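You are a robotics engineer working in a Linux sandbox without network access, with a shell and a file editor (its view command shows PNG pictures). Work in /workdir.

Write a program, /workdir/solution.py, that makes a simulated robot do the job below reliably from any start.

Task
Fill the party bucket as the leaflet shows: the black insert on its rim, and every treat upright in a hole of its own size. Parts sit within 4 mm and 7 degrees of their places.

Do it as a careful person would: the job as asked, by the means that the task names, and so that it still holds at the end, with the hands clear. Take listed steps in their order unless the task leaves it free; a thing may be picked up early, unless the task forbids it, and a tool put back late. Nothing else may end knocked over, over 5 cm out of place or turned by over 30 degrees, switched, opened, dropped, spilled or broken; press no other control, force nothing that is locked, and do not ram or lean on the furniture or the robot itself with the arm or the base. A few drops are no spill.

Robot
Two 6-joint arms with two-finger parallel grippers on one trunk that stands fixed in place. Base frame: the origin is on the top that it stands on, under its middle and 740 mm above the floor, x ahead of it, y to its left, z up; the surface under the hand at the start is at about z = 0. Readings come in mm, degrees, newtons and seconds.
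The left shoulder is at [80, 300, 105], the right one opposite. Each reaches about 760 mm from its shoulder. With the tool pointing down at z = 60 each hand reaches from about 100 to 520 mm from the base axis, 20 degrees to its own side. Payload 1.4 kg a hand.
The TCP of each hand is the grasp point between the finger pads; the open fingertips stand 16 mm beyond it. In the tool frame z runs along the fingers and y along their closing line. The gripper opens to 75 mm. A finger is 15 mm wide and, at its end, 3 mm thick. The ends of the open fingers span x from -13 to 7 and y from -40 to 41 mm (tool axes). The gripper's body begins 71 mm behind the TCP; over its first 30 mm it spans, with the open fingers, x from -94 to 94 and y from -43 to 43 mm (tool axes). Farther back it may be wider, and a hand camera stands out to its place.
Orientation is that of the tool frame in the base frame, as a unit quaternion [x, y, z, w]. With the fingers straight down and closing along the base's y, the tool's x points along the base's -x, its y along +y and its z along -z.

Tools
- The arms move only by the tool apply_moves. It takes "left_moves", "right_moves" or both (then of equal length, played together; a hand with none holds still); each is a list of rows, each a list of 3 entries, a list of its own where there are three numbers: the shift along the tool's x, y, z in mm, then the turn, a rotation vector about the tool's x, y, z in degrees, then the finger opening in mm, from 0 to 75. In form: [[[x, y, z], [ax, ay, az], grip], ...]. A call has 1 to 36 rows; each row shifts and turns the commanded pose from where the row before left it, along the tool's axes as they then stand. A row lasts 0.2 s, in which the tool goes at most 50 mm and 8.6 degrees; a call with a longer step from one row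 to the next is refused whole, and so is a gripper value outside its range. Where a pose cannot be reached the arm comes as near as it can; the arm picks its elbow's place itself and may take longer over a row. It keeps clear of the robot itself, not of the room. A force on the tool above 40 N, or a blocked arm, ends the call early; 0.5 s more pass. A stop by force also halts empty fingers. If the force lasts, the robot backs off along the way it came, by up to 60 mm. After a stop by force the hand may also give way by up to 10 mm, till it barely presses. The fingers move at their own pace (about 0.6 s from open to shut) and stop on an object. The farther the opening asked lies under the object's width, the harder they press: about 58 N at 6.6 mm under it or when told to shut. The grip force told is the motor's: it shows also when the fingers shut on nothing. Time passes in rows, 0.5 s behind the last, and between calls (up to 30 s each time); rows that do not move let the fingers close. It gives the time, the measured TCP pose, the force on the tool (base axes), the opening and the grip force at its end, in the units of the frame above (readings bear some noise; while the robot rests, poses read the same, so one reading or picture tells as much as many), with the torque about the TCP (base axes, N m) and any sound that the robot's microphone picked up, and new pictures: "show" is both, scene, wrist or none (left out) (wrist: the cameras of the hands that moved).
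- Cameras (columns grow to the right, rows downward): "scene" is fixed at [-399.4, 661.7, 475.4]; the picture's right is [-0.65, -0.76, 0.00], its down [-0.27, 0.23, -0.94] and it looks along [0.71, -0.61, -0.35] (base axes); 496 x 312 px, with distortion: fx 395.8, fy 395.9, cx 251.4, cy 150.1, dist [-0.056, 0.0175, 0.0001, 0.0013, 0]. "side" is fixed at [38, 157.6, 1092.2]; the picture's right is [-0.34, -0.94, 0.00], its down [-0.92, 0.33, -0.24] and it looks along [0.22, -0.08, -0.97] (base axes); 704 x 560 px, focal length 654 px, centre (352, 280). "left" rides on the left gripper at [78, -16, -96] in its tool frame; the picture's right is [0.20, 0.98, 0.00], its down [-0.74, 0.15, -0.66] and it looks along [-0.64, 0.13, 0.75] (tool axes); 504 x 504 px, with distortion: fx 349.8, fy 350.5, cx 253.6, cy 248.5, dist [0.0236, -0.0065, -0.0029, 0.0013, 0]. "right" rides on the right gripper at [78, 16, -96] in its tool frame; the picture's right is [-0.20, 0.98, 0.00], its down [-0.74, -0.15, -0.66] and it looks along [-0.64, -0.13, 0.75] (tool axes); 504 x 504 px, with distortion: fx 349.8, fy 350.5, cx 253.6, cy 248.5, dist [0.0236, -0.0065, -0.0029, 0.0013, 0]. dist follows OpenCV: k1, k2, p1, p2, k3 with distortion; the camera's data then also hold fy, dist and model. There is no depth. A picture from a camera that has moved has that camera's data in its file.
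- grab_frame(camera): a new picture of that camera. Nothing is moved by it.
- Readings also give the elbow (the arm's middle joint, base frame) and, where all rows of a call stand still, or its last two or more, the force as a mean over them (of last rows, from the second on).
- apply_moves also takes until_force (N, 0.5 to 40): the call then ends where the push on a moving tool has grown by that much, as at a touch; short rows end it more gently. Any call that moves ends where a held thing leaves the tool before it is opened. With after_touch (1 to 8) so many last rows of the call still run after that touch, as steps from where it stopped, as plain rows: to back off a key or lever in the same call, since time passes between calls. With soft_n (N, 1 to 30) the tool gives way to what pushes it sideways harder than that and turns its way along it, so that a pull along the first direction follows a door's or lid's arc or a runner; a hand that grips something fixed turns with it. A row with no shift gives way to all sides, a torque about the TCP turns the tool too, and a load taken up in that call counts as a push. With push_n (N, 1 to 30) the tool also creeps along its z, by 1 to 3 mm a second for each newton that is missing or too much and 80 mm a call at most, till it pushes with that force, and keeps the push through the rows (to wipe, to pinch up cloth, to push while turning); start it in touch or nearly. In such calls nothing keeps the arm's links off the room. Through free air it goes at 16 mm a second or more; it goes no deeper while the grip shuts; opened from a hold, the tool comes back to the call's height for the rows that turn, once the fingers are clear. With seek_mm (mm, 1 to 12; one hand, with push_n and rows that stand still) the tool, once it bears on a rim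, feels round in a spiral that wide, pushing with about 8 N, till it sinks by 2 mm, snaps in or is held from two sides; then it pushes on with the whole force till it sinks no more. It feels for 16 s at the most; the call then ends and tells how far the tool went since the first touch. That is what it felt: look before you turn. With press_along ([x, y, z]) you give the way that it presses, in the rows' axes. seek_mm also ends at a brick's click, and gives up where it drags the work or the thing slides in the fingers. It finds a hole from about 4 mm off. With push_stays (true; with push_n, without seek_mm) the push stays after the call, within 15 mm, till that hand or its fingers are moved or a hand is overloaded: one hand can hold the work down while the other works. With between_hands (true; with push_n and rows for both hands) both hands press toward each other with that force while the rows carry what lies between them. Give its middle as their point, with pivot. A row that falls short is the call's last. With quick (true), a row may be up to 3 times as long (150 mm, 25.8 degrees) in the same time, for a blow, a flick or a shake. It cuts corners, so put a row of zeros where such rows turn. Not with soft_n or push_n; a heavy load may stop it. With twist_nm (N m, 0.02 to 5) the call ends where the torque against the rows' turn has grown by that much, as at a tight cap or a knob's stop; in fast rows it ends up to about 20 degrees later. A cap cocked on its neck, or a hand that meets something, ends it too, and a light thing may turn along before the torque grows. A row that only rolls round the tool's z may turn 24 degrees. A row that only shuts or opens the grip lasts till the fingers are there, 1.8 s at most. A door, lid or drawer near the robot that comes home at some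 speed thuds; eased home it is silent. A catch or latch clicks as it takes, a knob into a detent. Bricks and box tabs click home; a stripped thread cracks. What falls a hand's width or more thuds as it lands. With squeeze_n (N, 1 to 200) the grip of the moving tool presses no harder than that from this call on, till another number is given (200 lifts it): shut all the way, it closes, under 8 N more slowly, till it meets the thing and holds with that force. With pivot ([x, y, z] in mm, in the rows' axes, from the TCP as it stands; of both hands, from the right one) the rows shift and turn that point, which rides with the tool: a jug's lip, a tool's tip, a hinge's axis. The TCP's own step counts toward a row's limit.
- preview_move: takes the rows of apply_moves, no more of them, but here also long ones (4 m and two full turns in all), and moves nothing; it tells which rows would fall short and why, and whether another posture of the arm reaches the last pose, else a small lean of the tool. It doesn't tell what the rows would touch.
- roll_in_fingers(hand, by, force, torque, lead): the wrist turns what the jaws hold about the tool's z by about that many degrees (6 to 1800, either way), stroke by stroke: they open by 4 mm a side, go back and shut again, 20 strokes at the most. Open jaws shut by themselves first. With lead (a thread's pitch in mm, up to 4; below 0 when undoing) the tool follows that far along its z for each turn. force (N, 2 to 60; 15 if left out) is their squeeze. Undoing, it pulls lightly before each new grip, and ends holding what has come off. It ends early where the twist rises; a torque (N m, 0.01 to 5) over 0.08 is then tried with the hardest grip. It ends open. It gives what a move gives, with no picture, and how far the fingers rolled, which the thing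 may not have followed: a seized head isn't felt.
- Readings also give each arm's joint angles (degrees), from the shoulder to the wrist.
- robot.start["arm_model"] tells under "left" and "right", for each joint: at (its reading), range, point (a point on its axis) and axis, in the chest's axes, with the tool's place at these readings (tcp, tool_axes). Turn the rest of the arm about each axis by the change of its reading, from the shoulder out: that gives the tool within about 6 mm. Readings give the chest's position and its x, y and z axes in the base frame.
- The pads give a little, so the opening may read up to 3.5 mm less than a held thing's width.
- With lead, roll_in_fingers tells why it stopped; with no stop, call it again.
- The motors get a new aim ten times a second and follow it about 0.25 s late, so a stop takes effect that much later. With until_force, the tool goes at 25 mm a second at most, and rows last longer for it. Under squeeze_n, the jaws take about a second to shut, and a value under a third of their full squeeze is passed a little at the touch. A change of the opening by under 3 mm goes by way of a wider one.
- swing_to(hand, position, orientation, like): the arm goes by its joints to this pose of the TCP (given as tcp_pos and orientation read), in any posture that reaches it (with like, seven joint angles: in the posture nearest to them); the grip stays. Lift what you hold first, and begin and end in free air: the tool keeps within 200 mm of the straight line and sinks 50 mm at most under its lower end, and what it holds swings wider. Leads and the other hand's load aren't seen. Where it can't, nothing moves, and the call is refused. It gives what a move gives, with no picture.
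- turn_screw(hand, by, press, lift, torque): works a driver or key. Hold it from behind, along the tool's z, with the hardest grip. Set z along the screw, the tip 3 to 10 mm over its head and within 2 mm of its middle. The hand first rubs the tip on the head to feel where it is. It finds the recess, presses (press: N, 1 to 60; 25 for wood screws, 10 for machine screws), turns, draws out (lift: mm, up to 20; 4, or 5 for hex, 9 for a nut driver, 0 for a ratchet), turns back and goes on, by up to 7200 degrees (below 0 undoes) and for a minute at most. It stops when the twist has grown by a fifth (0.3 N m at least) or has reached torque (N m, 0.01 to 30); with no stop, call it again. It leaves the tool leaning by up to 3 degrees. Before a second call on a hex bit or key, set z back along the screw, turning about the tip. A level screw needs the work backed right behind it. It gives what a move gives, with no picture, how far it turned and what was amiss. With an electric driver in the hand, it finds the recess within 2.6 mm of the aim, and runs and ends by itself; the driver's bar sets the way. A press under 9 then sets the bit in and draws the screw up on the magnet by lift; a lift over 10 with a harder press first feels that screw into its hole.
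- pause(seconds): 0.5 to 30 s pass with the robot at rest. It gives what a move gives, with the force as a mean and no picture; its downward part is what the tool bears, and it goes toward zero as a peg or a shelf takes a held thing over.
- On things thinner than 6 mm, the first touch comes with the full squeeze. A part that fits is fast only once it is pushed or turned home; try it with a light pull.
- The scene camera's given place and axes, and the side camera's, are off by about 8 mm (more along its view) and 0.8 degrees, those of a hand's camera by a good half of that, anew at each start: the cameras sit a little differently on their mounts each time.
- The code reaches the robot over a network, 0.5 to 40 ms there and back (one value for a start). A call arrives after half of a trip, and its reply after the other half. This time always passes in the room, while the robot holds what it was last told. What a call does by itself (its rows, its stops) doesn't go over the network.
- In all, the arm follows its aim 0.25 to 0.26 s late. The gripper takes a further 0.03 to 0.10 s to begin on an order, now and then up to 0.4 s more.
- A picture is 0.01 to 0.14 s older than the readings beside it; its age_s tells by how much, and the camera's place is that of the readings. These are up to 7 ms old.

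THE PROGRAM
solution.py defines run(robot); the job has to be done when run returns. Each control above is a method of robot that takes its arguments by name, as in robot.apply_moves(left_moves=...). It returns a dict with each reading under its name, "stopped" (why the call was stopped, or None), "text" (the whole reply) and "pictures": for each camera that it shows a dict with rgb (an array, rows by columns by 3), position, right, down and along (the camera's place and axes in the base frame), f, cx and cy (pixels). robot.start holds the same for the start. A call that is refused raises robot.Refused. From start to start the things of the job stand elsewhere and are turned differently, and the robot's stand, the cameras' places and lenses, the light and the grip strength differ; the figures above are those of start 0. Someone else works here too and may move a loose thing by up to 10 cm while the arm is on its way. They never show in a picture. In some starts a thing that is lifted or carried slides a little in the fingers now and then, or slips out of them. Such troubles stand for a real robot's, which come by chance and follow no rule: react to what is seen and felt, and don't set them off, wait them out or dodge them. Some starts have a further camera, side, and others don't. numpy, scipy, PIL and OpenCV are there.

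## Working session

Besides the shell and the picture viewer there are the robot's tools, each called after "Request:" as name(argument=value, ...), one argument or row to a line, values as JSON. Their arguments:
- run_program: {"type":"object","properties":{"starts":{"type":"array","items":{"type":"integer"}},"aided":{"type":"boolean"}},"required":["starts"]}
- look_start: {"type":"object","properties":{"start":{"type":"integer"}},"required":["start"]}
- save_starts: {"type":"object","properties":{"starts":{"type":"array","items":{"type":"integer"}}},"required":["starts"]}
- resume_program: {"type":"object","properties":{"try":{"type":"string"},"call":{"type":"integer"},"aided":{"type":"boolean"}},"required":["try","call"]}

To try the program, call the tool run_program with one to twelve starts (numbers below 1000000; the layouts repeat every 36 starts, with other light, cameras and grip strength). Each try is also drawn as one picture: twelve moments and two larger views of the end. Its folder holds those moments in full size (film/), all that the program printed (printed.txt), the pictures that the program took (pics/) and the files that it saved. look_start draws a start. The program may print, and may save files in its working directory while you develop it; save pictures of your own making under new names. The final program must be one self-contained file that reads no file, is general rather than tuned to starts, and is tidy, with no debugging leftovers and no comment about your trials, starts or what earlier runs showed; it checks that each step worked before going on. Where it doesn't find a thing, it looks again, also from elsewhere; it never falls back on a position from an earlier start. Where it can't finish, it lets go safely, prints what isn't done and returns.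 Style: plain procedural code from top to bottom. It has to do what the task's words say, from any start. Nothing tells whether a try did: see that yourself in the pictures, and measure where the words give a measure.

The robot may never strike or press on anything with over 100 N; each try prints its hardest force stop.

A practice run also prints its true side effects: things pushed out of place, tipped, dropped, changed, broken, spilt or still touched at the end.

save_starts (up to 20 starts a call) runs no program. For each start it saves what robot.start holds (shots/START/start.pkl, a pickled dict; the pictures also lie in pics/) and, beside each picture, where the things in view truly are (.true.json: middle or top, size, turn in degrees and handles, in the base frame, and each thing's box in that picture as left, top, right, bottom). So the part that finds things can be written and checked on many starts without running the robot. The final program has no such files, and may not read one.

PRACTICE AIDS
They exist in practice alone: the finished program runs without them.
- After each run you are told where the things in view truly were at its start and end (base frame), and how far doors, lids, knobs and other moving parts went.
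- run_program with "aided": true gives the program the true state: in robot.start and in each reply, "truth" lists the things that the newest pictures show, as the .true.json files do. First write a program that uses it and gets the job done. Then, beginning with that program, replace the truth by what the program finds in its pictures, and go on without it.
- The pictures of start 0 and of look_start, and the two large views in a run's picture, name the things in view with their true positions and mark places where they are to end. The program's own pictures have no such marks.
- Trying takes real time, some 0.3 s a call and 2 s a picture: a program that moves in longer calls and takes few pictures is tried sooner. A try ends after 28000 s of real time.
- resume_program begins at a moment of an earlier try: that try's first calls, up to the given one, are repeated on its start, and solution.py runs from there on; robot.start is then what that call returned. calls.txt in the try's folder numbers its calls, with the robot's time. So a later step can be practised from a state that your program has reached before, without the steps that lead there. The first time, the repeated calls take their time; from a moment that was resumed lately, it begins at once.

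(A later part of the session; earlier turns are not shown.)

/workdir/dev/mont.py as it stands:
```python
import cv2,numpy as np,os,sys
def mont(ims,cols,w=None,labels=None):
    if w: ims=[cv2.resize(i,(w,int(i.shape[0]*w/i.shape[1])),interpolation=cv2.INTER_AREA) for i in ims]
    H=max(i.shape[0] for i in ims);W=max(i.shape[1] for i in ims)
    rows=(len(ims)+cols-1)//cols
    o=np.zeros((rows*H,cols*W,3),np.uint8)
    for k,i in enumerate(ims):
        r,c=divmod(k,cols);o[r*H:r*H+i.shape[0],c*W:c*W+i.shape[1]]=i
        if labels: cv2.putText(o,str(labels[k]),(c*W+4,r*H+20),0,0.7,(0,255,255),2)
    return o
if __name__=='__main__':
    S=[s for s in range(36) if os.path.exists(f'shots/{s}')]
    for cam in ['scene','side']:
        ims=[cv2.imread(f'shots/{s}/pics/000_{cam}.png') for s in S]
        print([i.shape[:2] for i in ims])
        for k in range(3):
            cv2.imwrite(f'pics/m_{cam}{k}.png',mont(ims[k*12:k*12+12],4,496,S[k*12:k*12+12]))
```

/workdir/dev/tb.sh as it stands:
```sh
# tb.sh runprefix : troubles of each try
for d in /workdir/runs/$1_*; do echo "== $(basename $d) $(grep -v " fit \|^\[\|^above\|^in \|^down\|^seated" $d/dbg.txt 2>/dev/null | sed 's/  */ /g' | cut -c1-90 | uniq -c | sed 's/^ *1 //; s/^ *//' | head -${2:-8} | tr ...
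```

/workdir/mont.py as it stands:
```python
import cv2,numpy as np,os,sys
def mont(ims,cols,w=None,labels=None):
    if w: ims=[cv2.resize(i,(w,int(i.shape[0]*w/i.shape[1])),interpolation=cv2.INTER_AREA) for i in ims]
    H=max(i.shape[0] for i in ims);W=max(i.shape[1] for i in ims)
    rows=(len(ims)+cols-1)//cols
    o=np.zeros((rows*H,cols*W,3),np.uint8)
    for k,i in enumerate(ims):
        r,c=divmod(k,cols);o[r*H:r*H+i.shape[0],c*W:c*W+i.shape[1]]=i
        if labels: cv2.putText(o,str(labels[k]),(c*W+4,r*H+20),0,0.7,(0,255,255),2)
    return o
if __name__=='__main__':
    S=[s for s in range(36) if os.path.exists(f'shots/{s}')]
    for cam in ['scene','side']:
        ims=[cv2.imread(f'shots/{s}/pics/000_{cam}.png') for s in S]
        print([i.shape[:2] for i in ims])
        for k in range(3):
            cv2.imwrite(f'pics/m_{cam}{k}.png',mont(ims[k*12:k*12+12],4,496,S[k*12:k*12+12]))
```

Request:
run_program(
  starts=[49,59,3,12,33,61,62,63,64,65,66,68],
  aided=true,
)

```text
start 49: the program ran to its end; ended at 774 s after 472 calls; force stops 0; side effects: none; picture: runs/021_start49/film.png
truly, at the start (base frame, mm): party bucket middle [310.0, 120.0, 72.0], turned -180.0 degrees; treat insert middle [247.0, 345.0, 25.0], turned -104.0 degrees; sweet tube middle [394.0, -35.0, 45.0], turned 45.0 degrees; sweet tube middle [381.0, -91.0, 45.0], turned 82.0 degrees; sweet tube middle [368.0, -148.0, 45.0], turned 119.0 degrees; sweet tube middle [355.0, -204.0, 45.0], turned 156.0 degrees; bubble tube middle [332.0, -20.0, 43.0], turned -103.0 degrees; bubble tube middle [319.0, -77.0, 43.0], turned -66.0 degrees; bubble tube middle [305.0, -133.0, 43.0], turned -29.0 degrees; bubble tube middle [292.0, -190.0, 43.0], turned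 8.0 degrees; pumpkin lollipop middle [456.0, -51.0, 54.0], turned -167.0 degrees; pumpkin lollipop middle [444.0, -107.0, 54.0], turned -130.0 degrees; pumpkin lollipop middle [432.0, -163.0, 54.0], turned -93.0 degrees; pumpkin lollipop middle [419.0, -219.0, 54.0], turned -56.0 degrees; ball of twine middle [328.0, -353.0, 36.0], turned -108.0 degrees; leaflet middle [554.0, 329.0, 133.0], turned -100.0 degrees
truly, at the end (base frame, mm): party bucket middle [311.0, 121.0, 72.0], turned -179.0 degrees; treat insert middle [311.0, 122.0, 144.0], turned -176.0 degrees; sweet tube middle [371.0, 127.0, 163.0], turned 76.0 degrees; sweet tube middle [315.0, 62.0, 163.0], turned 91.0 degrees; sweet tube middle [307.0, 182.0, 163.0], turned 144.0 degrees; sweet tube middle [252.0, 118.0, 163.0], turned -157.0 degrees; bubble tube middle [352.0, 169.0, 161.0], turned -78.0 degrees; bubble tube middle [358.0, 82.0, 161.0], turned -50.0 degrees; bubble tube middle [265.0, 163.0, 161.0], turned -5.0 degrees; bubble tube middle [271.0, 76.0, 161.0], turned 17.0 degrees; pumpkin lollipop middle [335.0, 103.0, 173.0], turned -180.0 degrees; pumpkin lollipop middle [329.0, 145.0, 173.0], turned -105.0 degrees; pumpkin lollipop middle [293.0, 101.0, 173.0], turned -46.0 degrees; pumpkin lollipop middle [289.0, 143.0, 173.0], turned -2.0 degrees; ball of twine middle [328.0, -353.0, 36.0], turned -108.0 degrees; leaflet middle [554.0, 329.0, 133.0], turned -100.0 degrees

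start 59: the program ran to its end; ended at 779 s after 480 calls; force stops 0; side effects: none; picture: runs/021_start59/film.png
truly, at the start (base frame, mm): party bucket middle [280.0, 125.0, 72.0], turned -171.0 degrees; treat insert middle [231.0, 352.0, 25.0], turned -101.0 degrees; sweet tube middle [241.0, -39.0, 45.0], turned 69.0 degrees; sweet tube middle [252.0, -95.0, 45.0], turned 106.0 degrees; sweet tube middle [263.0, -152.0, 45.0], turned 143.0 degrees; sweet tube middle [275.0, -209.0, 45.0], turned -180.0 degrees; bubble tube middle [178.0, -51.0, 43.0], turned -79.0 degrees; bubble tube middle [189.0, -108.0, 43.0], turned -42.0 degrees; bubble tube middle [200.0, -165.0, 43.0], turned -5.0 degrees; bubble tube middle [212.0, -222.0, 43.0], turned 32.0 degrees; pumpkin lollipop middle [304.0, -28.0, 54.0], turned -143.0 degrees; pumpkin lollipop middle [316.0, -84.0, 54.0], turned -106.0 degrees; pumpkin lollipop middle [328.0, -140.0, 54.0], turned -69.0 degrees; pumpkin lollipop middle [339.0, -196.0, 54.0], turned -32.0 degrees; leaflet middle [525.0, 237.0, 133.0], turned -86.0 degrees; ball of twine middle [240.0, -330.0, 36.0], turned -119.0 degrees
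truly, at the end (base frame, mm): party bucket middle [280.0, 125.0, 72.0], turned -170.0 degrees; treat insert middle [279.0, 125.0, 144.0], turned -116.0 degrees; sweet tube middle [333.0, 98.0, 163.0], turned 98.0 degrees; sweet tube middle [225.0, 151.0, 163.0], turned 113.0 degrees; sweet tube middle [305.0, 179.0, 163.0], turned -142.0 degrees; sweet tube middle [252.0, 71.0, 163.0], turned 173.0 degrees; bubble tube middle [259.0, 183.0, 161.0], turned -73.0 degrees; bubble tube middle [299.0, 66.0, 161.0], turned -34.0 degrees; bubble tube middle [337.0, 145.0, 161.0], turned 85.0 degrees; bubble tube middle [220.0, 105.0, 161.0], turned 99.0 degrees; pumpkin lollipop middle [308.0, 133.0, 173.0], turned -159.0 degrees; pumpkin lollipop middle [287.0, 96.0, 173.0], turned -99.0 degrees; pumpkin lollipop middle [271.0, 153.0, 173.0], turned -46.0 degrees; pumpkin lollipop middle [253.0, 116.0, 173.0], turned 5.0 degrees; ball of twine middle [240.0, -330.0, 36.0], turned -119.0 degrees; leaflet middle [525.0, 237.0, 133.0], turned -86.0 degrees

start 3: the program ran to its end; ended at 755 s after 477 calls; force stops 0; side effects: none; picture: runs/021_start3/film.png
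truly, at the start (base frame, mm): party bucket middle [302.0, 117.0, 72.0], turned 180.0 degrees; treat insert middle [300.0, 377.0, 25.0], turned -67.0 degrees; sweet tube middle [173.0, -26.0, 45.0], turned 69.0 degrees; sweet tube middle [185.0, -82.0, 45.0], turned 106.0 degrees; sweet tube middle [196.0, -139.0, 45.0], turned 143.0 degrees; sweet tube middle [207.0, -196.0, 45.0], turned -180.0 degrees; bubble tube middle [111.0, -38.0, 43.0], turned -79.0 degrees; bubble tube middle [122.0, -95.0, 43.0], turned -42.0 degrees; bubble tube middle [133.0, -152.0, 43.0], turned -5.0 degrees; bubble tube middle [145.0, -209.0, 43.0], turned 32.0 degrees; pumpkin lollipop middle [236.0, -15.0, 54.0], turned -143.0 degrees; pumpkin lollipop middle [249.0, -71.0, 54.0], turned -106.0 degrees; pumpkin lollipop middle [261.0, -127.0, 54.0], turned -69.0 degrees; pumpkin lollipop middle [272.0, -183.0, 54.0], turned -32.0 degrees; leaflet middle [567.0, 267.0, 133.0], turned -95.0 degrees; ball of twine middle [237.0, -339.0, 36.0], turned -67.0 degrees
truly, at the end (base frame, mm): party bucket middle [302.0, 116.0, 72.0], turned -180.0 degrees; treat insert middle [301.0, 115.0, 144.0], turned -122.0 degrees; sweet tube middle [269.0, 65.0, 163.0], turned 78.0 degrees; sweet tube middle [351.0, 84.0, 163.0], turned 153.0 degrees; sweet tube middle [332.0, 166.0, 163.0], turned -148.0 degrees; sweet tube middle [250.0, 148.0, 163.0], turned -148.0 degrees; bubble tube middle [314.0, 55.0, 161.0], turned -129.0 degrees; bubble tube middle [361.0, 129.0, 161.0], turned 43.0 degrees; bubble tube middle [240.0, 102.0, 161.0], turned 72.0 degrees; bubble tube middle [287.0, 175.0, 161.0], turned 57.0 degrees; pumpkin lollipop middle [329.0, 124.0, 173.0], turned -142.0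 degrees; pumpkin lollipop middle [309.0, 86.0, 173.0], turned -82.0 degrees; pumpkin lollipop middle [296.0, 145.0, 173.0], turned -37.0 degrees; pumpkin lollipop middle [273.0, 111.0, 173.0], turned -31.0 degrees; ball of twine middle [237.0, -339.0, 36.0], turned -67.0 degrees; leaflet middle [567.0, 267.0, 133.0], turned -95.0 degrees

start 12: the program ran to its end; ended at 743 s after 459 calls; force stops 0; side effects: none; picture: runs/021_start12/film.png
truly, at the start (base frame, mm): party bucket middle [288.0, -74.0, 72.0], turned 176.0 degrees; treat insert middle [198.0, 139.0, 25.0], turned -86.0 degrees; sweet tube middle [298.0, -221.0, 45.0], turned 56.0 degrees; sweet tube middle [296.0, -279.0, 45.0], turned 93.0 degrees; sweet tube middle [295.0, -337.0, 45.0], turned 130.0 degrees; sweet tube middle [293.0, -395.0, 45.0], turned 167.0 degrees; bubble tube middle [234.0, -219.0, 43.0], turned -92.0 degrees; bubble tube middle [232.0, -277.0, 43.0], turned -55.0 degrees; bubble tube middle [231.0, -335.0, 43.0], turned -18.0 degrees; bubble tube middle [229.0, -393.0, 43.0], turned 19.0 degrees; pumpkin lollipop middle [362.0, -224.0, 54.0], turned -156.0 degrees; pumpkin lollipop middle [361.0, -282.0, 54.0], turned -119.0 degrees; pumpkin lollipop middle [360.0, -339.0, 54.0], turned -82.0 degrees; pumpkin lollipop middle [359.0, -396.0, 54.0], turned -45.0 degrees; long leg middle [369.0, 406.0, 37.0], turned -90.0 degrees; treat block middle [296.0, -308.0, 13.0], turned -92.0 degrees
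truly, at the end (base frame, mm): party bucket middle [288.0, -75.0, 72.0], turned 176.0 degrees; treat insert middle [289.0, -75.0, 144.0], turned -110.0 degrees; sweet tube middle [268.0, -132.0, 163.0], turned 60.0 degrees; sweet tube middle [232.0, -55.0, 163.0], turned 113.0 degrees; sweet tube middle [309.0, -19.0, 163.0], turned -150.0 degrees; sweet tube middle [345.0, -96.0, 163.0], turned -8.0 degrees; bubble tube middle [262.0, -19.0, 161.0], turned -126.0 degrees; bubble tube middle [233.0, -102.0, 161.0], turned 17.0 degrees; bubble tube middle [345.0, -49.0, 161.0], turned 69.0 degrees; bubble tube middle [315.0, -131.0, 161.0], turned -163.0 degrees; pumpkin lollipop middle [260.0, -87.0, 173.0], turned -122.0 degrees; pumpkin lollipop middle [274.0, -49.0, 173.0], turned -78.0 degrees; pumpkin lollipop middle [314.0, -63.0, 173.0], turned -2.0 degrees; pumpkin lollipop middle [299.0, -101.0, 173.0], turned 34.0 degrees; long leg middle [323.0, 406.0, 37.0], turned -90.0 degrees; short leg middle [277.0, 414.0, 35.0], turned -90.0 degrees

start 33: the program ran to its end; ended at 731 s after 473 calls; force stops 0; side effects: none; picture: runs/021_start33/film.png
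truly, at the start (base frame, mm): party bucket middle [217.0, -90.0, 72.0], turned -8.0 degrees; treat insert middle [297.0, -351.0, 25.0], turned 68.0 degrees; sweet tube middle [262.0, 52.0, 45.0], turned -123.0 degrees; sweet tube middle [263.0, 110.0, 45.0], turned -86.0 degrees; sweet tube middle [263.0, 168.0, 45.0], turned -49.0 degrees; sweet tube middle [264.0, 226.0, 45.0], turned -12.0 degrees; bubble tube middle [326.0, 51.0, 43.0], turned 89.0 degrees; bubble tube middle [327.0, 109.0, 43.0], turned 126.0 degrees; bubble tube middle [327.0, 167.0, 43.0], turned 163.0 degrees; bubble tube middle [328.0, 225.0, 43.0], turned -160.0 degrees; pumpkin lollipop middle [198.0, 55.0, 54.0], turned 25.0 degrees; pumpkin lollipop middle [198.0, 113.0, 54.0], turned 62.0 degrees; pumpkin lollipop middle [198.0, 170.0, 54.0], turned 99.0 degrees; pumpkin lollipop middle [198.0, 227.0, 54.0], turned 136.0 degrees; ball of twine middle [241.0, 352.0, 36.0], turned 75.0 degrees; treat block middle [263.0, 139.0, 13.0], turned 89.0 degrees
truly, at the end (base frame, mm): party bucket middle [216.0, -89.0, 72.0], turned -8.0 degrees; treat insert middle [215.0, -88.0, 144.0], turned 127.0 degrees; sweet tube middle [167.0, -125.0, 163.0], turned -175.0 degrees; sweet tube middle [263.0, -52.0, 163.0], turned -100.0 degrees; sweet tube middle [251.0, -136.0, 163.0], turned -40.0 degrees; sweet tube middle [178.0, -41.0, 163.0], turned -41.0 degrees; bubble tube middle [277.0, -96.0, 161.0], turned 74.0 degrees; bubble tube middle [207.0, -150.0, 161.0], turned 172.0 degrees; bubble tube middle [223.0, -27.0, 161.0], turned 97.0 degrees; bubble tube middle [154.0, -80.0, 161.0], turned 126.0 degrees; pumpkin lollipop middle [188.0, -84.0, 173.0], turned 56.0 degrees; pumpkin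 lollipop middle [221.0, -59.0, 173.0], turned 48.0 degrees; pumpkin lollipop middle [244.0, -94.0, 173.0], turned 63.0 degrees; pumpkin lollipop middle [213.0, -117.0, 173.0], turned 145.0 degrees; ball of twine middle [241.0, 352.0, 36.0], turned 75.0 degrees; treat block middle [263.0, 139.0, 13.0], turned 89.0 degrees

start 61: the program ran to its end; ended at 737 s after 458 calls; force stops 0; side effects: none; picture: runs/021_start61/film.png
truly, at the start (base frame, mm): party bucket middle [336.0, 152.0, 72.0], turned -163.0 degrees; treat insert middle [288.0, 373.0, 25.0], turned -90.0 degrees; sweet tube middle [433.0, -44.0, 45.0], turned 27.0 degrees; sweet tube middle [403.0, -94.0, 45.0], turned 64.0 degrees; sweet tube middle [373.0, -143.0, 45.0], turned 101.0 degrees; sweet tube middle [343.0, -193.0, 45.0], turned 138.0 degrees; bubble tube middle [378.0, -11.0, 43.0], turned -121.0 degrees; bubble tube middle [348.0, -61.0, 43.0], turned -84.0 degrees; bubble tube middle [318.0, -110.0, 43.0], turned -47.0 degrees; bubble tube middle [288.0, -160.0, 43.0], turned -10.0 degrees; pumpkin lollipop middle [486.0, -78.0, 54.0], turned 175.0 degrees; pumpkin lollipop middle [458.0, -129.0, 54.0], turned -148.0 degrees; pumpkin lollipop middle [429.0, -178.0, 54.0], turned -111.0 degrees; pumpkin lollipop middle [399.0, -227.0, 54.0], turned -74.0 degrees; leaflet middle [574.0, 302.0, 133.0], turned -95.0 degrees; ball of twine middle [244.0, -326.0, 36.0], turned -98.0 degrees
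truly, at the end (base frame, mm): party bucket middle [335.0, 150.0, 72.0], turned -163.0 degrees; treat insert middle [334.0, 149.0, 144.0], turned -135.0 degrees; sweet tube middle [291.0, 191.0, 163.0], turned 27.0 degrees; sweet tube middle [377.0, 191.0, 163.0], turned 102.0 degrees; sweet tube middle [376.0, 107.0, 163.0], turned 148.0 degrees; sweet tube middle [292.0, 106.0, 163.0], turned 178.0 degrees; bubble tube middle [334.0, 211.0, 161.0], turned -90.0 degrees; bubble tube middle [334.0, 87.0, 161.0], turned -38.0 degrees; bubble tube middle [396.0, 149.0, 161.0], turned 14.0 degrees; bubble tube middle [272.0, 149.0, 161.0], turned 49.0 degrees; pumpkin lollipop middle [333.0, 176.0, 173.0], turned -154.0 degrees; pumpkin lollipop middle [303.0, 149.0, 173.0], turned -102.0 degrees; pumpkin lollipop middle [334.0, 120.0, 173.0], turned -65.0 degrees; pumpkin lollipop middle [363.0, 148.0, 173.0], turned -35.0 degrees; ball of twine middle [244.0, -326.0, 36.0], turned -98.0 degrees; leaflet middle [574.0, 302.0, 133.0], turned -95.0 degrees

start 62: the program ran to its end; ended at 824 s after 507 calls; force stops 0; side effects: none; picture: runs/021_start62/film.png
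truly, at the start (base frame, mm): party bucket middle [325.0, 119.0, 72.0], turned -156.0 degrees; treat insert middle [271.0, 354.0, 25.0], turned -85.0 degrees; sweet tube middle [188.0, -57.0, 45.0], turned 60.0 degrees; sweet tube middle [191.0, -115.0, 45.0], turned 97.0 degrees; sweet tube middle [193.0, -173.0, 45.0], turned 134.0 degrees; sweet tube middle [195.0, -231.0, 45.0], turned 171.0 degrees; bubble tube middle [125.0, -59.0, 43.0], turned -88.0 degrees; bubble tube middle [127.0, -117.0, 43.0], turned -51.0 degrees; bubble tube middle [129.0, -175.0, 43.0], turned -14.0 degrees; bubble tube middle [131.0, -233.0, 43.0], turned 23.0 degrees; pumpkin lollipop middle [252.0, -56.0, 54.0], turned -152.0 degrees; pumpkin lollipop middle [255.0, -114.0, 54.0], turned -115.0 degrees; pumpkin lollipop middle [258.0, -171.0, 54.0], turned -78.0 degrees; pumpkin lollipop middle [260.0, -228.0, 54.0], turned -41.0 degrees; ball of twine middle [235.0, -333.0, 36.0], turned -74.0 degrees; leaflet middle [576.0, 394.0, 133.0], turned -88.0 degrees
truly, at the end (base frame, mm): party bucket middle [326.0, 119.0, 72.0], turned -156.0 degrees; treat insert middle [326.0, 118.0, 144.0], turned -136.0 degrees; sweet tube middle [367.0, 75.0, 163.0], turned 80.0 degrees; sweet tube middle [369.0, 160.0, 163.0], turned 169.0 degrees; sweet tube middle [284.0, 162.0, 163.0], turned 176.0 degrees; sweet tube middle [282.0, 77.0, 163.0], turned -125.0 degrees; bubble tube middle [325.0, 56.0, 161.0], turned -144.0 degrees; bubble tube middle [387.0, 117.0, 161.0], turned 36.0 degrees; bubble tube middle [264.0, 119.0, 161.0], turned 43.0 degrees; bubble tube middle [327.0, 180.0, 161.0], turned 73.0 degrees; pumpkin lollipop middle [326.0, 87.0, 173.0], turned -133.0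 degrees; pumpkin lollipop middle [298.0, 117.0, 173.0], turned -88.0 degrees; pumpkin lollipop middle [355.0, 116.0, 173.0], turned -41.0 degrees; pumpkin lollipop middle [326.0, 149.0, 173.0], turned -50.0 degrees; ball of twine middle [235.0, -333.0, 36.0], turned -74.0 degrees; treat block middle [192.0, -144.0, 13.0], turned -88.0 degrees

start 63: the program ran to its end; ended at 949 s after 539 calls; force stops 0; side effects: none; picture: runs/021_start63/film.png
truly, at the start (base frame, mm): party bucket middle [251.0, 133.0, 72.0], turned 173.0 degrees; treat insert middle [330.0, 352.0, 25.0], turned -84.0 degrees; sweet tube middle [258.0, -1.0, 45.0], turned 58.0 degrees; sweet tube middle [258.0, -59.0, 45.0], turned 95.0 degrees; sweet tube middle [258.0, -117.0, 45.0], turned 132.0 degrees; sweet tube middle [258.0, -175.0, 45.0], turned 169.0 degrees; bubble tube middle [194.0, -1.0, 43.0], turned -90.0 degrees; bubble tube middle [194.0, -59.0, 43.0], turned -53.0 degrees; bubble tube middle [194.0, -117.0, 43.0], turned -16.0 degrees; bubble tube middle [194.0, -175.0, 43.0], turned 21.0 degrees; pumpkin lollipop middle [322.0, -3.0, 54.0], turned -154.0 degrees; pumpkin lollipop middle [323.0, -61.0, 54.0], turned -117.0 degrees; pumpkin lollipop middle [324.0, -118.0, 54.0], turned -80.0 degrees; pumpkin lollipop middle [324.0, -175.0, 54.0], turned -43.0 degrees; leaflet middle [565.0, 276.0, 133.0], turned -87.0 degrees; ball of twine middle [253.0, -313.0, 36.0], turned -77.0 degrees
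truly, at the end (base frame, mm): party bucket middle [254.0, 133.0, 72.0], turned 174.0 degrees; treat insert middle [255.0, 133.0, 144.0], turned -143.0 degrees; sweet tube middle [207.0, 97.0, 163.0], turned 88.0 degrees; sweet tube middle [291.0, 85.0, 163.0], turned 102.0 degrees; sweet tube middle [302.0, 170.0, 163.0], turned 162.0 degrees; sweet tube middle [218.0, 181.0, 163.0], turned -176.0 degrees; bubble tube middle [247.0, 72.0, 161.0], turned -99.0 degrees; bubble tube middle [194.0, 141.0, 161.0], turned -158.0 degrees; bubble tube middle [316.0, 125.0, 161.0], turned 36.0 degrees; bubble tube middle [263.0, 194.0, 161.0], turned 21.0 degrees; pumpkin lollipop middle [284.0, 131.0, 173.0], turned 161.0 degrees; pumpkin lollipop middle [252.0, 103.0, 173.0], turned -125.0 degrees; pumpkin lollipop middle [257.0, 162.0, 173.0], turned -57.0 degrees; pumpkin lollipop middle [227.0, 137.0, 173.0], turned -21.0 degrees; ball of twine middle [253.0, -313.0, 36.0], turned -77.0 degrees; leaflet middle [565.0, 276.0, 133.0], turned -87.0 degrees

start 64: the program ran to its end; ended at 738 s after 456 calls; force stops 0; side effects: none; picture: runs/021_start64/film.png
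truly, at the start (base frame, mm): party bucket middle [278.0, 130.0, 72.0], turned 176.0 degrees; treat insert middle [247.0, 357.0, 25.0], turned -68.0 degrees; sweet tube middle [270.0, -1.0, 45.0], turned 58.0 degrees; sweet tube middle [270.0, -59.0, 45.0], turned 95.0 degrees; sweet tube middle [270.0, -117.0, 45.0], turned 132.0 degrees; sweet tube middle [269.0, -175.0, 45.0], turned 169.0 degrees; bubble tube middle [206.0, 0.0, 43.0], turned -90.0 degrees; bubble tube middle [206.0, -58.0, 43.0], turned -53.0 degrees; bubble tube middle [206.0, -116.0, 43.0], turned -16.0 degrees; bubble tube middle [205.0, -174.0, 43.0], turned 21.0 degrees; pumpkin lollipop middle [334.0, -3.0, 54.0], turned -154.0 degrees; pumpkin lollipop middle [335.0, -61.0, 54.0], turned -117.0 degrees; pumpkin lollipop middle [335.0, -118.0, 54.0], turned -80.0 degrees; pumpkin lollipop middle [335.0, -174.0, 54.0], turned -43.0 degrees; ball of twine middle [275.0, -356.0, 36.0], turned -96.0 degrees; leaflet middle [581.0, 211.0, 133.0], turned -83.0 degrees
truly, at the end (base frame, mm): party bucket middle [278.0, 129.0, 72.0], turned 175.0 degrees; treat insert middle [278.0, 129.0, 144.0], turned -153.0 degrees; sweet tube middle [305.0, 75.0, 163.0], turned 64.0 degrees; sweet tube middle [331.0, 156.0, 163.0], turned 130.0 degrees; sweet tube middle [250.0, 182.0, 163.0], turned 144.0 degrees; sweet tube middle [224.0, 101.0, 163.0], turned -149.0 degrees; bubble tube middle [259.0, 69.0, 161.0], turned -77.0 degrees; bubble tube middle [337.0, 110.0, 161.0], turned -3.0 degrees; bubble tube middle [219.0, 148.0, 161.0], turned 27.0 degrees; bubble tube middle [297.0, 188.0, 161.0], turned 17.0 degrees; pumpkin lollipop middle [268.0, 102.0, 173.0], turned -149.0 degrees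; pumpkin lollipop middle [304.0, 119.0, 173.0], turned -119.0 degrees; pumpkin lollipop middle [252.0, 136.0, 173.0], turned -45.0 degrees; pumpkin lollipop middle [288.0, 156.0, 173.0], turned -15.0 degrees; ball of twine middle [275.0, -356.0, 36.0], turned -96.0 degrees; treat block middle [270.0, -88.0, 13.0], turned -90.0 degrees

start 65: the program ran to its end; ended at 735 s after 468 calls; force stops 0; side effects: none; picture: runs/021_start65/film.png
truly, at the start (base frame, mm): party bucket middle [295.0, 125.0, 72.0], turned 180.0 degrees; treat insert middle [284.0, 346.0, 25.0], turned -116.0 degrees; sweet tube middle [346.0, -11.0, 45.0], turned 53.0 degrees; sweet tube middle [341.0, -69.0, 45.0], turned 90.0 degrees; sweet tube middle [336.0, -127.0, 45.0], turned 127.0 degrees; sweet tube middle [331.0, -185.0, 45.0], turned 164.0 degrees; bubble tube middle [282.0, -6.0, 43.0], turned -95.0 degrees; bubble tube middle [277.0, -64.0, 43.0], turned -58.0 degrees; bubble tube middle [272.0, -121.0, 43.0], turned -21.0 degrees; bubble tube middle [267.0, -179.0, 43.0], turned 16.0 degrees; pumpkin lollipop middle [409.0, -19.0, 54.0], turned -159.0 degrees; pumpkin lollipop middle [405.0, -77.0, 54.0], turned -122.0 degrees; pumpkin lollipop middle [401.0, -133.0, 54.0], turned -85.0 degrees; pumpkin lollipop middle [396.0, -190.0, 54.0], turned -48.0 degrees; ball of twine middle [326.0, -303.0, 36.0], turned -101.0 degrees; leaflet middle [605.0, 387.0, 133.0], turned -95.0 degrees
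truly, at the end (base frame, mm): party bucket middle [294.0, 124.0, 72.0], turned -180.0 degrees; treat insert middle [293.0, 123.0, 144.0], turned -163.0 degrees; sweet tube middle [275.0, 181.0, 163.0], turned 31.0 degrees; sweet tube middle [350.0, 141.0, 163.0], turned 90.0 degrees; sweet tube middle [236.0, 106.0, 163.0], turned 142.0 degrees; sweet tube middle [311.0, 66.0, 163.0], turned -166.0 degrees; bubble tube middle [265.0, 68.0, 161.0], turned -95.0 degrees; bubble tube middle [348.0, 94.0, 161.0], turned -36.0 degrees; bubble tube middle [238.0, 152.0, 161.0], turned 8.0 degrees; bubble tube middle [322.0, 178.0, 161.0], turned 0.0 degrees; pumpkin lollipop middle [319.0, 112.0, 173.0], turned -174.0 degrees; pumpkin lollipop middle [309.0, 149.0, 173.0], turned -92.0 degrees; pumpkin lollipop middle [270.0, 136.0, 173.0], turned -71.0 degrees; pumpkin lollipop middle [280.0, 97.0, 173.0], turned -3.0 degrees; ball of twine middle [326.0, -303.0, 36.0], turned -101.0 degrees; treat block middle [338.0, -98.0, 13.0], turned -95.0 degrees

start 66: the program ran to its end; ended at 783 s after 462 calls; force stops 0; side effects: none; picture: runs/021_start66/film.png
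truly, at the start (base frame, mm): party bucket middle [317.0, 127.0, 72.0], turned 168.0 degrees; treat insert middle [270.0, 366.0, 25.0], turned -67.0 degrees; sweet tube middle [182.0, -33.0, 45.0], turned 60.0 degrees; sweet tube middle [184.0, -91.0, 45.0], turned 97.0 degrees; sweet tube middle [187.0, -149.0, 45.0], turned 134.0 degrees; sweet tube middle [189.0, -207.0, 45.0], turned 171.0 degrees; bubble tube middle [118.0, -35.0, 43.0], turned -88.0 degrees; bubble tube middle [120.0, -93.0, 43.0], turned -51.0 degrees; bubble tube middle [123.0, -151.0, 43.0], turned -14.0 degrees; bubble tube middle [125.0, -209.0, 43.0], turned 23.0 degrees; pumpkin lollipop middle [246.0, -32.0, 54.0], turned -152.0 degrees; pumpkin lollipop middle [249.0, -90.0, 54.0], turned -115.0 degrees; pumpkin lollipop middle [252.0, -146.0, 54.0], turned -78.0 degrees; pumpkin lollipop middle [255.0, -203.0, 54.0], turned -41.0 degrees; ball of twine middle [281.0, -354.0, 36.0], turned -91.0 degrees; leaflet middle [616.0, 248.0, 133.0], turned -88.0 degrees
truly, at the end (base frame, mm): party bucket middle [318.0, 127.0, 72.0], turned 169.0 degrees; treat insert middle [318.0, 127.0, 144.0], turned -114.0 degrees; sweet tube middle [294.0, 72.0, 163.0], turned 9.0 degrees; sweet tube middle [372.0, 103.0, 163.0], turned 138.0 degrees; sweet tube middle [263.0, 152.0, 163.0], turned 174.0 degrees; sweet tube middle [343.0, 182.0, 163.0], turned -172.0 degrees; bubble tube middle [296.0, 186.0, 161.0], turned -69.0 degrees; bubble tube middle [340.0, 69.0, 161.0], turned -33.0 degrees; bubble tube middle [376.0, 150.0, 161.0], turned 89.0 degrees; bubble tube middle [260.0, 105.0, 161.0], turned 100.0 degrees; pumpkin lollipop middle [327.0, 102.0, 173.0], turned -126.0 degrees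; pumpkin lollipop middle [345.0, 138.0, 173.0], turned -81.0 degrees; pumpkin lollipop middle [310.0, 154.0, 173.0], turned -44.0 degrees; pumpkin lollipop middle [291.0, 115.0, 173.0], turned -52.0 degrees; ball of twine middle [281.0, -354.0, 36.0], turned -91.0 degrees; treat block middle [186.0, -120.0, 13.0], turned -88.0 degrees

start 68: the program ran to its end; ended at 704 s after 462 calls; force stops 0; side effects: none; picture: runs/021_start68/film.png
truly, at the start (base frame, mm): party bucket middle [264.0, 129.0, 72.0], turned -164.0 degrees; treat insert middle [273.0, 375.0, 25.0], turned -101.0 degrees; sweet tube middle [281.0, -27.0, 45.0], turned 51.0 degrees; sweet tube middle [273.0, -84.0, 45.0], turned 88.0 degrees; sweet tube middle [266.0, -142.0, 45.0], turned 125.0 degrees; sweet tube middle [258.0, -199.0, 45.0], turned 162.0 degrees; bubble tube middle [217.0, -19.0, 43.0], turned -97.0 degrees; bubble tube middle [210.0, -76.0, 43.0], turned -60.0 degrees; bubble tube middle [202.0, -134.0, 43.0], turned -23.0 degrees; bubble tube middle [195.0, -191.0, 43.0], turned 14.0 degrees; pumpkin lollipop middle [344.0, -37.0, 54.0], turned -161.0 degrees; pumpkin lollipop middle [337.0, -94.0, 54.0], turned -124.0 degrees; pumpkin lollipop middle [331.0, -151.0, 54.0], turned -87.0 degrees; pumpkin lollipop middle [324.0, -207.0, 54.0], turned -50.0 degrees; ball of twine middle [248.0, -300.0, 36.0], turned -109.0 degrees; leaflet middle [546.0, 445.0, 133.0], turned -81.0 degrees
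truly, at the end (base frame, mm): party bucket middle [263.0, 127.0, 72.0], turned -164.0 degrees; treat insert middle [262.0, 126.0, 144.0], turned -155.0 degrees; sweet tube middle [317.0, 151.0, 163.0], turned 53.0 degrees; sweet tube middle [287.0, 72.0, 163.0], turned 91.0 degrees; sweet tube middle [237.0, 180.0, 163.0], turned 156.0 degrees; sweet tube middle [208.0, 100.0, 163.0], turned 171.0 degrees; bubble tube middle [241.0, 68.0, 161.0], turned -95.0 degrees; bubble tube middle [204.0, 147.0, 161.0], turned -22.0 degrees; bubble tube middle [321.0, 104.0, 161.0], turned 24.0 degrees; bubble tube middle [284.0, 184.0, 161.0], turned 8.0 degrees; pumpkin lollipop middle [272.0, 153.0, 173.0], turned -160.0 degrees; pumpkin lollipop middle [287.0, 116.0, 173.0], turned -107.0 degrees; pumpkin lollipop middle [235.0, 134.0, 173.0], turned -48.0 degrees; pumpkin lollipop middle [254.0, 98.0, 173.0], turned -11.0 degrees; ball of twine middle [248.0, -300.0, 36.0], turned -109.0 degrees; treat block middle [269.0, -113.0, 13.0], turned -97.0 degrees
```

```bash
cd /workdir/dev && sh tb.sh 021 12; tail -qn 3 ../runs/021_*/printed.txt | head -40
```

```text
== 021_start12 The insert is on the rim and every treat stands in its hole.|calls 459 t 742.5 real 945 cpu 139|
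== 021_start3 REFIT 62 lollipop [-2. -0.15 0.11] [ 0.08 0.46 -0.51] 77 0.78|REFIT 346 bubble tube [-1.42 0.03 1.04] [ 0.06 -1.73 0.27] 93 0.83|REFIT 380 bubble tube [-1.07 -0.2 0.59] [ 0.76 -0.83 -0.11] 88 0.92|REFIT 453 bubble tube [-1.81 0.36 1.98] [ 0.22 -1.02 -0.1 ] 37 0.65|The insert is on the rim and every treat stands in its hole.|calls 477 t 754.8 real 1020 cpu 158|
== 021_start33 REFIT 328 sweet tube [ 0.31 3.45 -10.77] [-0.19 0.2 0.76] 44 0.75|The insert is on the rim and every treat stands in its hole.|calls 473 t 730.7 real 942 cpu 137|
== 021_start49 The insert is on the rim and every treat stands in its hole.|calls 472 t 773.6 real 1025 cpu 163|
== 021_start59 REFIT 424 bubble tube [-2.91 0.31 0.76] [ 0.8 0.68 -0.07] 34 0.74|The insert is on the rim and every treat stands in its hole.|calls 480 t 779.1 real 1031 cpu 168|
== 021_start61 REFIT 327 bubble tube [-1.02 -0.08 1.24] [-0.31 -2.02 0.3 ] 88 0.9|The insert is on the rim and every treat stands in its hole.|calls 458 t 737.0 real 997 cpu 152|
== 021_start62 REFIT 62 lollipop [-2.5 -0.43 0.49] [0.02 0.47 0.1 ] 81 0.86|Trouble: the lollipop didn't enter its hole.|Trouble: the bubble tube didn't enter its hole.|REFIT 380 bubble tube [-3.89 0.61 2.27] [ 0.82 5.55 -0.34] 94 0.78|The insert is on the rim and every treat stands in its hole.|calls 507 t 824.1 real 1077 cpu 169|
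== 021_start63 Trouble: the insert isn't seen over the bucket.|REFIT 394 bubble tube [-1.55 -1.35 0.86] [-1.51 -0.98 0.03] 34 0.85|REFIT 397 bubble tube [-2.14 -0.28 0.03] [-0.47 -0.07 0.15] 41 0.63|The insert is on the rim and every treat stands in its hole.|calls 539 t 948.9 real 1156 cpu 206|
== 021_start64 REFIT 433 bubble tube [-1.25 -0.19 0.99] [ 0.12 -2.26 0.11] 98 0.93|The insert is on the rim and every treat stands in its hole.|calls 456 t 737.6 real 991 cpu 154|
== 021_start65 The insert is on the rim and every treat stands in its hole.|calls 468 t 735.0 real 974 cpu 147|
== 021_start66 REFIT 88 lollipop [ 2.49 -1.95 -0.02] [-1.21 -0.7 -0.03] 81 0.96|REFIT 261 sweet tube [ 0.9 -0.38 -0.46] [0.26 0.37 2.51] 110 0.82|Trouble: the bubble tube hasn't stayed in its hole.|REFIT 369 bubble tube [-1.63 -0.17 1.41] [ 0.31 -1.67 -0.07] 90 0.91|The insert is on the rim and every treat stands in its hole.|calls 462 t 782.9 real 1008 cpu 159|
== 021_start68 Trouble: the sweet tube didn't enter its hole.|The insert is on the rim and every treat stands in its hole.|calls 462 t 704.1 real 943 cpu 138|
```

```bash
cd /workdir/dev && for s in 62 63 66 68; do echo "== $s"; grep -n -B14 -A8 "Trouble" ../runs/021_start$s/dbg.txt | cut -c1-170; done; cat tr.py
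```

```text
== 62
33-  [40] l fit ins417:0.95/1.00 s=3.6
34-seated [-1.87 -0.03  0.02  0.14 -0.44 -0.01]
35-[40] t=74 take left lollipop1 (array([ 254.38, -111.72,   93.83]), 'lean', 30, array([-65.,  23.,  87.,  41.,  -0.,  -0.]))
36-  [44] l fit blo113:0.95 s=4.7
37-  [46] l fit blo101:0.88 s=2.2
38-[53] t=94 put_treat left insert 2 240.0
39-  [55] l fit ins191:0.99/0.98 lol81:0.79 s=2.2
40-  [58] r fit buc84:0.92 ins295:0.91/1.00 lol35:0.94 s=2.0
41-  [59] l fit ins273:0.97/0.99 lol81:0.90 s=1.2
42-  [61] r fit buc84:0.90 ins298:0.91/1.00 lol32:0.94 s=0.8
43-  [62] l fit ins312:0.98/0.99 lol81:0.85 s=0.7
44-  REFIT 62 lollipop [-2.5  -0.43  0.49] [0.02 0.47 0.1 ] 81 0.86
45-above [ 0.26 -0.18 25.58]
46-in [ -6.57 -11.52  22.66]
47:Trouble: the lollipop didn't enter its hole.
48-[69] t=122 put_treat left insert 3 142.5
49-  [72] l fit ins250:0.99/0.99 lol80:0.78 s=1.3
50-  [75] r fit buc113:0.91 ins306:0.87/0.99 blo20:0.95 lol27:0.41 s=1.5
51-  [76] l fit ins286:0.97/0.98 lol81:0.79 s=1.4
52-  [78] r fit buc113:0.88 ins296:0.89/1.00 blo19:0.95 lol24:0.42 s=2.1
53-  [79] l fit ins343:0.97/0.99 lol82:0.87 s=1.4
54-above [-0.49  0.09 26.32]
55-in [-0.54  0.56 12.92]
--
194-  [345] l fit ins86:0.96/0.85 s=1.0
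195-[345] t=556 take right bubble tube0 (array([132.6 , -66.54,  76.57]), 'lean', 45, array([ 52., -11., 130.,  56.,  45.,  83.]))
196-  [349] r fit buc64:0.78 ins45:0.51/0.60 blo57:1.00 s=3.2
197-  [351] r fit blo60:1.00 s=1.6
198-[358] t=579 put_treat right insert 0 180.0
199-  [360] r fit ins157:0.87/0.93 bub93:0.89 s=3.0
200-  [363] l fit buc74:0.86 ins206:0.98/0.70 lol11:0.18 bub32:0.38 s=4.0
201-  [363] l fit buc74:0.86 ins205:0.97/0.68 lol11:0.18 s=2.3
202-  [363] l fit bub31:0.42 s=3.5
203-  [364] r fit buc9:1.00 ins204:0.83/0.89 bub93:0.86 s=3.4
204-  [367] l fit buc75:0.88 ins203:0.98/0.71 lol11:0.18 bub25:0.72 s=2.3
205-  [368] r fit buc19:1.00 ins222:0.85/0.85 lol8:0.00 bub94:0.91 s=2.5
206-above [ 0.06  0.22 25.53]
207-in [-1.03  1.47 21.14]
208:Trouble: the bubble tube didn't enter its hole.
209-[373] t=601 put_treat right insert 0 172.5
210-  [376] r fit buc17:1.00 ins162:0.83/0.90 bub93:0.80 s=1.1
211-  [379] l fit buc40:0.82 ins196:0.91/0.64 bub35:0.66 s=3.3
212-  [380] r fit buc9:1.00 ins210:0.77/0.88 bub94:0.76 s=3.2
213-  REFIT 380 bubble tube [-3.89  0.61  2.27] [ 0.82  5.55 -0.34] 94 0.78
214-  [383] l fit buc39:0.82 ins193:0.90/0.59 bub28:1.00 s=1.7
215-  [384] r fit buc19:1.00 ins229:0.81/0.84 bub90:0.94 s=2.4
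216-above [-0.49 -0.37 24.97]
== 63
11-  [11] l fit ins364:0.67/0.53 s=0.9
12-  [11] l fit ins364:0.67/0.53 s=0.9
13-  [11] l fit ins364:0.68/0.54 s=1.0
14-  [11] l fit ins364:0.68/0.54 s=1.0
15-[11] t=32 take left insert (array([332.2 , 345.6 ,  46.79]), 'lean', 25, array([  9., -10., 132.,  32.,   1.,   2.]))
16-  [14] l fit ins418:0.85/1.00 s=5.7
17-  [16] l fit ins452:0.96/1.00 s=3.0
18-[23] t=48 put_insert left
19-  [24] l fit ins469:0.84/0.97 s=0.8
20-  [28] r fit buc146:0.24 ins250:0.34/0.36 blo44:1.00 s=3.6
21-  [28] r fit blo43:1.00 s=2.1
22-  [28] r fit buc134:0.99 s=1.2
23-  [28] r fit ins209:0.89/0.29 s=2.3
24-  [28] r fit ins210:0.33/0.17 s=0.8
25:Trouble: the insert isn't seen over the bucket.
26-[30] t=60 put_insert left
27-  [31] l fit ins468:0.99/0.95 s=0.1
28-  [35] r fit buc83:0.99 ins292:0.92/1.00 blo70:0.97 s=2.0
29-above [ 0.42  0.55 32.91] [  0.21  -0.29 119.91]
30-  [37] r fit buc84:0.95 ins277:0.87/1.00 blo70:0.97 s=1.1
31-above [ 0.36 -0.64 29.03] [ -0.25  -0.12 120.02]
32-in [-0.62 -0.04 16.39] [ -0.09   0.46 120.16]
33-  [41] r fit buc77:0.92 ins215:1.00/1.00 blo70:0.99 s=2.8
== 66
224-  [335] r fit buc21:0.76 ins91:1.00/0.67 blo52:1.00 s=2.9
225-  [335] r fit buc22:0.77 ins91:1.00/0.67 s=1.9
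226-  [335] r fit blo53:1.00 s=2.2
227-  [335] r fit blo52:0.44 s=0.1
228-  [335] l fit ins67:0.58/0.46 lol118:0.18 lol27:0.11 lol91:0.19 swe23:0.09 swe57:0.14 bub37:0.22 s=2.4
229-  [335] l fit  s=0.0
230-  [335] l fit ins85:0.84/0.83 lol18:0.39 lol49:0.49 lol102:0.19 swe19:0.16 s=3.3
231-  [335] l fit ins65:0.60/0.33 lol118:0.18 lol28:0.04 lol91:0.21 swe24:0.04 swe57:0.05 s=1.3
232-down [ 0.21 -3.12  9.16]
233-  [338] r fit buc25:0.76 ins130:0.98/0.72 blo53:1.00 s=5.4
234-  [338] r fit buc25:0.76 ins130:0.98/0.72 s=5.1
235-  [338] r fit blo53:1.00 s=1.6
236-  [338] r fit blo52:0.44 s=0.3
237-  [339] l fit ins48:0.73/0.47 bub28:0.14 s=1.9
238:Trouble: the bubble tube hasn't stayed in its hole.
239-[340] t=553 search_treat bubble tube
240-  [343] l fit buc165:0.94 ins128:0.68/0.76 lol11:0.45 blo38:0.92 s=2.6
241-  [343] l fit bub23:0.30 s=1.3
242-  [343] l fit  s=0.0
243-  [343] l fit bub35:0.29 s=1.6
244-  [343] l fit  s=0.0
245-  [343] l fit bub17:0.29 s=1.1
246-  [343] l fit  s=0.0
== 68
168-  [277] l fit blo14:1.00 s=0.8
169-  [277] l fit blo15:0.93 s=0.6
170-down [-0.67  0.18  7.91]
171-  [280] r fit buc81:0.83 ins224:0.97/0.91 s=2.0
172-  [281] l fit buc11:1.00 ins288:0.93/0.88 blo25:1.00 s=2.2
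173-[281] t=420 take right sweet tube3 (array([ 263.36, -202.02,   80.34]), 'lean', 35, array([ 15., -27., 138.,  43.,  24.,  40.]))
174-  [285] r fit buc89:0.87 ins84:0.91/0.48 blo178:0.93 s=3.5
175-  [287] r fit buc64:0.84 ins47:1.00/0.56 blo209:0.95 s=2.7
176-[293] t=439 put_treat right insert 3 225.0
177-  [295] r fit buc56:0.89 ins165:0.91/0.91 swe105:0.57 s=2.3
178-  [297] r fit buc9:0.89 ins255:0.91/0.87 swe21:0.33 swe15:0.40 swe106:0.69 s=2.0
179-  [299] r fit buc23:1.00 ins254:0.95/0.87 swe11:0.09 swe106:0.78 s=0.9
180-above [ 0.59 -0.19 25.31]
181-in [ 0.21 -2.04 19.39]
182:Trouble: the sweet tube didn't enter its hole.
183-[304] t=456 put_treat right insert 3 225.0
184-  [306] r fit buc43:1.00 ins171:0.89/0.92 swe107:0.64 s=1.0
185-  [308] r fit buc16:1.00 ins243:0.93/0.92 swe106:0.89 s=1.6
186-  [310] r fit buc19:1.00 ins262:0.95/0.86 swe11:0.00 swe106:0.81 s=0.9
187-above [ 0.28 -0.01 25.49]
188-in [ 0.59 -0.03 13.23]
189-  [319] r fit buc81:1.00 ins256:0.91/0.85 swe61:0.77 s=1.3
190-down [-1.45  0.13  0.52]
# tr.py run from to name : truth of named things per call
from load import *
L=readlog(sys.argv[1]); last=None
for e in L[int(sys.argv[2]):int(sys.argv[3])+1]:
    s='left' if 'left_moves' in e['kw'] else 'right'; r=e['r']
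    tr=[(tuple(int(v) for v in t['centre']),t['tilt']) for t in r.get('truth',[]) if any(n in t['name'] for n in sys.argv[4:])]
    print(e['n'],'%.1f'%r['t'],s[0],e['by'][-3],r[s+'_finger_gap'],r[s+'_wrist_force'],[t for t in tr if last is None or t not in last]); last=tr
```

```bash
cd /workdir/dev && export OMP_NUM_THREADS=1 OPENBLAS_NUM_THREADS=1; cat see.py load.py; python tr.py 021_start62 58 70 lolli insert bucket | cut -c1-220; sed -n 210,225p ../runs/021_start66/dbg.txt | cut -c1-170;  sed -n 246,300p ../runs/021_start66/dbg.txt | cut -c1-170 | grep -v "fit  s=" | tail -22
```

```text
# see.py run n1 n2 ... : overlays (after observe) of the pictures of these calls
from load import *
import os
L=readlog(sys.argv[1]); ims=[]; lab=[]; K=float(os.environ.get('K',1.5))
for n in sys.argv[2:]:
    raw=n.endswith('r'); pre=n.endswith('p'); n=int(n.rstrip('rp')); e=[e for e in L if e['n']==n and 'job' in e][0]; job,sh=jobat(L,e)
    T=[t for t in job.things if S.known(t)]
    if T and not raw and not pre: r=S.fit(job,sh,T); S.adopt(job,r); print(n,agree(r,T))
    ims.append(overlay(job,sh,[] if raw else T,K)); lab.append(n)
cv2.imwrite('/tmp/v.png',mont(ims,min(len(ims),int(2000/504/K+.1)),None,lab))
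import sys,glob,types; sys.path.insert(0,'/workdir/dev')
import numpy as np, cv2, pickle
np.set_printoptions(precision=2,suppress=True,linewidth=190)
from mont import mont
S=types.ModuleType('S')
SRC=''.join(open(f).read() for f in sorted(glob.glob('/workdir/src/*.py')))
open('/tmp/S.py','w').write(SRC)
exec(compile(SRC,'/tmp/S.py','exec'),S.__dict__)
def overlay(job,shot,things,k=2,gamma=.75,flip=True):
    im=cv2.resize(cv2.cvtColor(shot.lens['rgb'],cv2.COLOR_RGB2BGR),None,fx=k,fy=k,interpolation=cv2.INTER_CUBIC); im=(255*(im/255.)**gamma).astype(np.uint8)
    f=S.poses(job); C=S.inv(f[shot.side]@S.mount_pose(job,shot.side)); sa={a:C@b for a,b in f.items()}
    for t in things:
        if isinstance(t,str): e=S.finger_edges(job,shot); T=sa[shot.side]
        elif S.known(t): e=S.visible_edges(job,shot,t,sa); T=sa[id(t)]
        else: continue
        if len(e.points)==0: continue
        o,st=S.measure(shot,e,T,2); u=S.project(shot,S.moved(T,e.points))
        for p,a,b in zip(u,o,st): cv2.circle(im,(int(round((p[0]+.5)*k-.5)),int(round((p[1]+.5)*k-.5))),1,(0,255,0) if b and abs(a)<1.3 else (0,0,255) if b else (255,128,0),-1)
    return cv2.rotate(im,cv2.ROTATE_180) if flip else im
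def agree(r,T): return ' '.join(f'{t.kind[:3]}{t.seen.count}:{t.seen.share:.2f}'+(f'/{t.seen.holes:.2f}' if t.seen.holes else '') for t in T if t.seen.count)+f' s={r.surprise:.1f}'
def readlog(d):
    L=pickle.load(open(f'/workdir/runs/{d}/log.pkl','rb'))
    for e in L:
        for p in e['r'].get('pictures',{}).values(): p['rgb']=cv2.imdecode(p['rgb'],1)
    return L
def jobat(L,e):
    job=S.new_job(types.SimpleNamespace(start=L[0]['r'])); j=e['job']; job.state=j['state'].copy(); job.covariance=j['cov'].copy(); job.looked=dict(j['looked'])
    for t,f in zip(job.things,j['things']):
        vars(t).update(f); t.parent=job.things[f['parent']] if isinstance(f['parent'],int) else f['parent']
    S.take_readings(job,e['r']); side=list(e['r']['pictures'])[0]
    return job,S.develop(job,side,e['r']['pictures'][side])
def shots(L): return [e for e in L if 'job' in e]
58 105.7 r glance 75.1 [0.1, -1.5, -1.4] [((325, 120, 72), 0), ((326, 120, 144), 0), ((252, -56, 54), 2), ((327, 150, 211), 1), ((258, -171, 54), 2), ((260, -228, 54), 2)]
59 106.7 l glance 25.6 [-0.1, -0.1, -0.1] []
60 110.5 l settle 25.6 [1.4, -1.0, 2.2] [((327, 149, 201), 1)]
61 111.2 r glance 75.1 [0.2, -0.2, -0.8] []
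62 112.2 l glance 25.6 [0.0, -1.3, 0.2] []
63 115.2 l settle 25.6 [1.1, -2.3, 1.8] [((328, 147, 198), 1)]
64 116.1 l settle 25.6 [2.3, -1.9, 1.8] [((327, 147, 198), 1)]
65 116.8 l settle 25.6 [-0.6, 0.3, 0.0] [((328, 148, 198), 1)]
66 118.2 l lower 25.6 [-0.2, 0.4, 4.1] [((330, 148, 196), 1)]
67 119.3 l lower 25.6 [0.4, 0.7, 7.6] [((334, 146, 195), 5)]
68 120.4 l rise 25.6 [-0.9, 1.6, -2.5] [((326, 121, 144), 0), ((324, 151, 216), 10)]
69 121.5 r rise 75.1 [-1.3, -3.2, -3.2] []
70 127.5 r travel 75.1 [0.7, 1.4, 1.1] []
[320] t=517 put_treat left insert 1 0.0
  [322] l fit ins14:1.00 bub90:0.97 s=3.2
  [326] r fit buc23:0.78 ins127:1.00/0.75 blo55:1.00 bub15:0.73 s=3.5
  [326] r fit buc23:0.78 ins127:1.00/0.73 s=2.9
  [326] r fit blo53:1.00 s=1.8
  [326] r fit blo53:0.45 s=0.5
  [327] l fit ins55:0.73/0.83 bub50:0.70 s=1.7
  [329] r fit buc23:0.74 ins117:1.00/0.69 blo53:1.00 bub9:0.78 s=2.2
  [329] r fit buc23:0.74 ins117:1.00/0.69 s=1.0
  [329] r fit blo53:1.00 s=1.6
  [329] r fit blo53:0.45 s=0.5
  [330] l fit ins44:0.94/0.54 lol60:0.25 swe28:0.43 bub44:0.41 s=1.8
above [ 0.52 -0.08 25.48]
in [ 1.38  0.11 14.28]
  [335] r fit buc21:0.76 ins91:1.00/0.67 blo52:1.00 s=2.9
  [335] r fit buc22:0.77 ins91:1.00/0.67 s=1.9
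  [346] r fit bub10:0.30 s=0.3
  [349] l fit buc60:1.00 ins131:0.66/0.86 s=2.0
  [349] l fit bub71:0.20 s=0.6
  [351] l fit buc14:1.00 ins155:0.95/0.89 s=2.1
[351] t=593 take left bubble tube0 (array([129.57, -29.3 ,  77.37]), 'lean', 35, array([-79.,  -6., 125.,  26.,   3.,   6.]))
  [354] l fit blo179:1.00 s=2.9
  [356] l fit blo187:1.00 s=1.5
[362] t=610 put_treat left insert 2 195.0
  [365] l fit ins149:0.99/0.96 blo27:0.96 bub89:1.00 s=2.6
  [365] l fit ins149:0.99/0.96 bub89:1.00 s=2.6
  [365] l fit blo27:0.96 s=0.6
  [365] l fit blo27:0.96 s=0.6
  [368] r fit buc67:0.82 ins178:0.99/0.71 blo9:1.00 bub31:0.74 s=2.8
  [368] r fit buc67:0.82 ins178:0.99/0.71 bub31:0.74 s=2.8
  [369] l fit buc18:1.00 ins237:0.85/0.87 blo28:1.00 bub88:0.92 s=2.6
  [369] l fit buc18:1.00 ins237:0.85/0.86 bub88:0.91 s=2.6
  [369] l fit blo27:1.00 s=0.6
  [369] l fit blo28:1.00 s=0.4
  REFIT 369 bubble tube [-1.63 -0.17  1.41] [ 0.31 -1.67 -0.07] 90 0.91
  [371] r fit buc70:0.86 ins177:0.99/0.75 blo9:1.00 bub25:0.88 s=2.3
  [371] r fit buc70:0.86 ins177:0.99/0.75 bub25:0.88 s=2.3
  [372] l fit buc51:0.94 ins237:0.88/0.91 bub16:0.44 blo25:1.00 bub90:0.96 s=2.0
```

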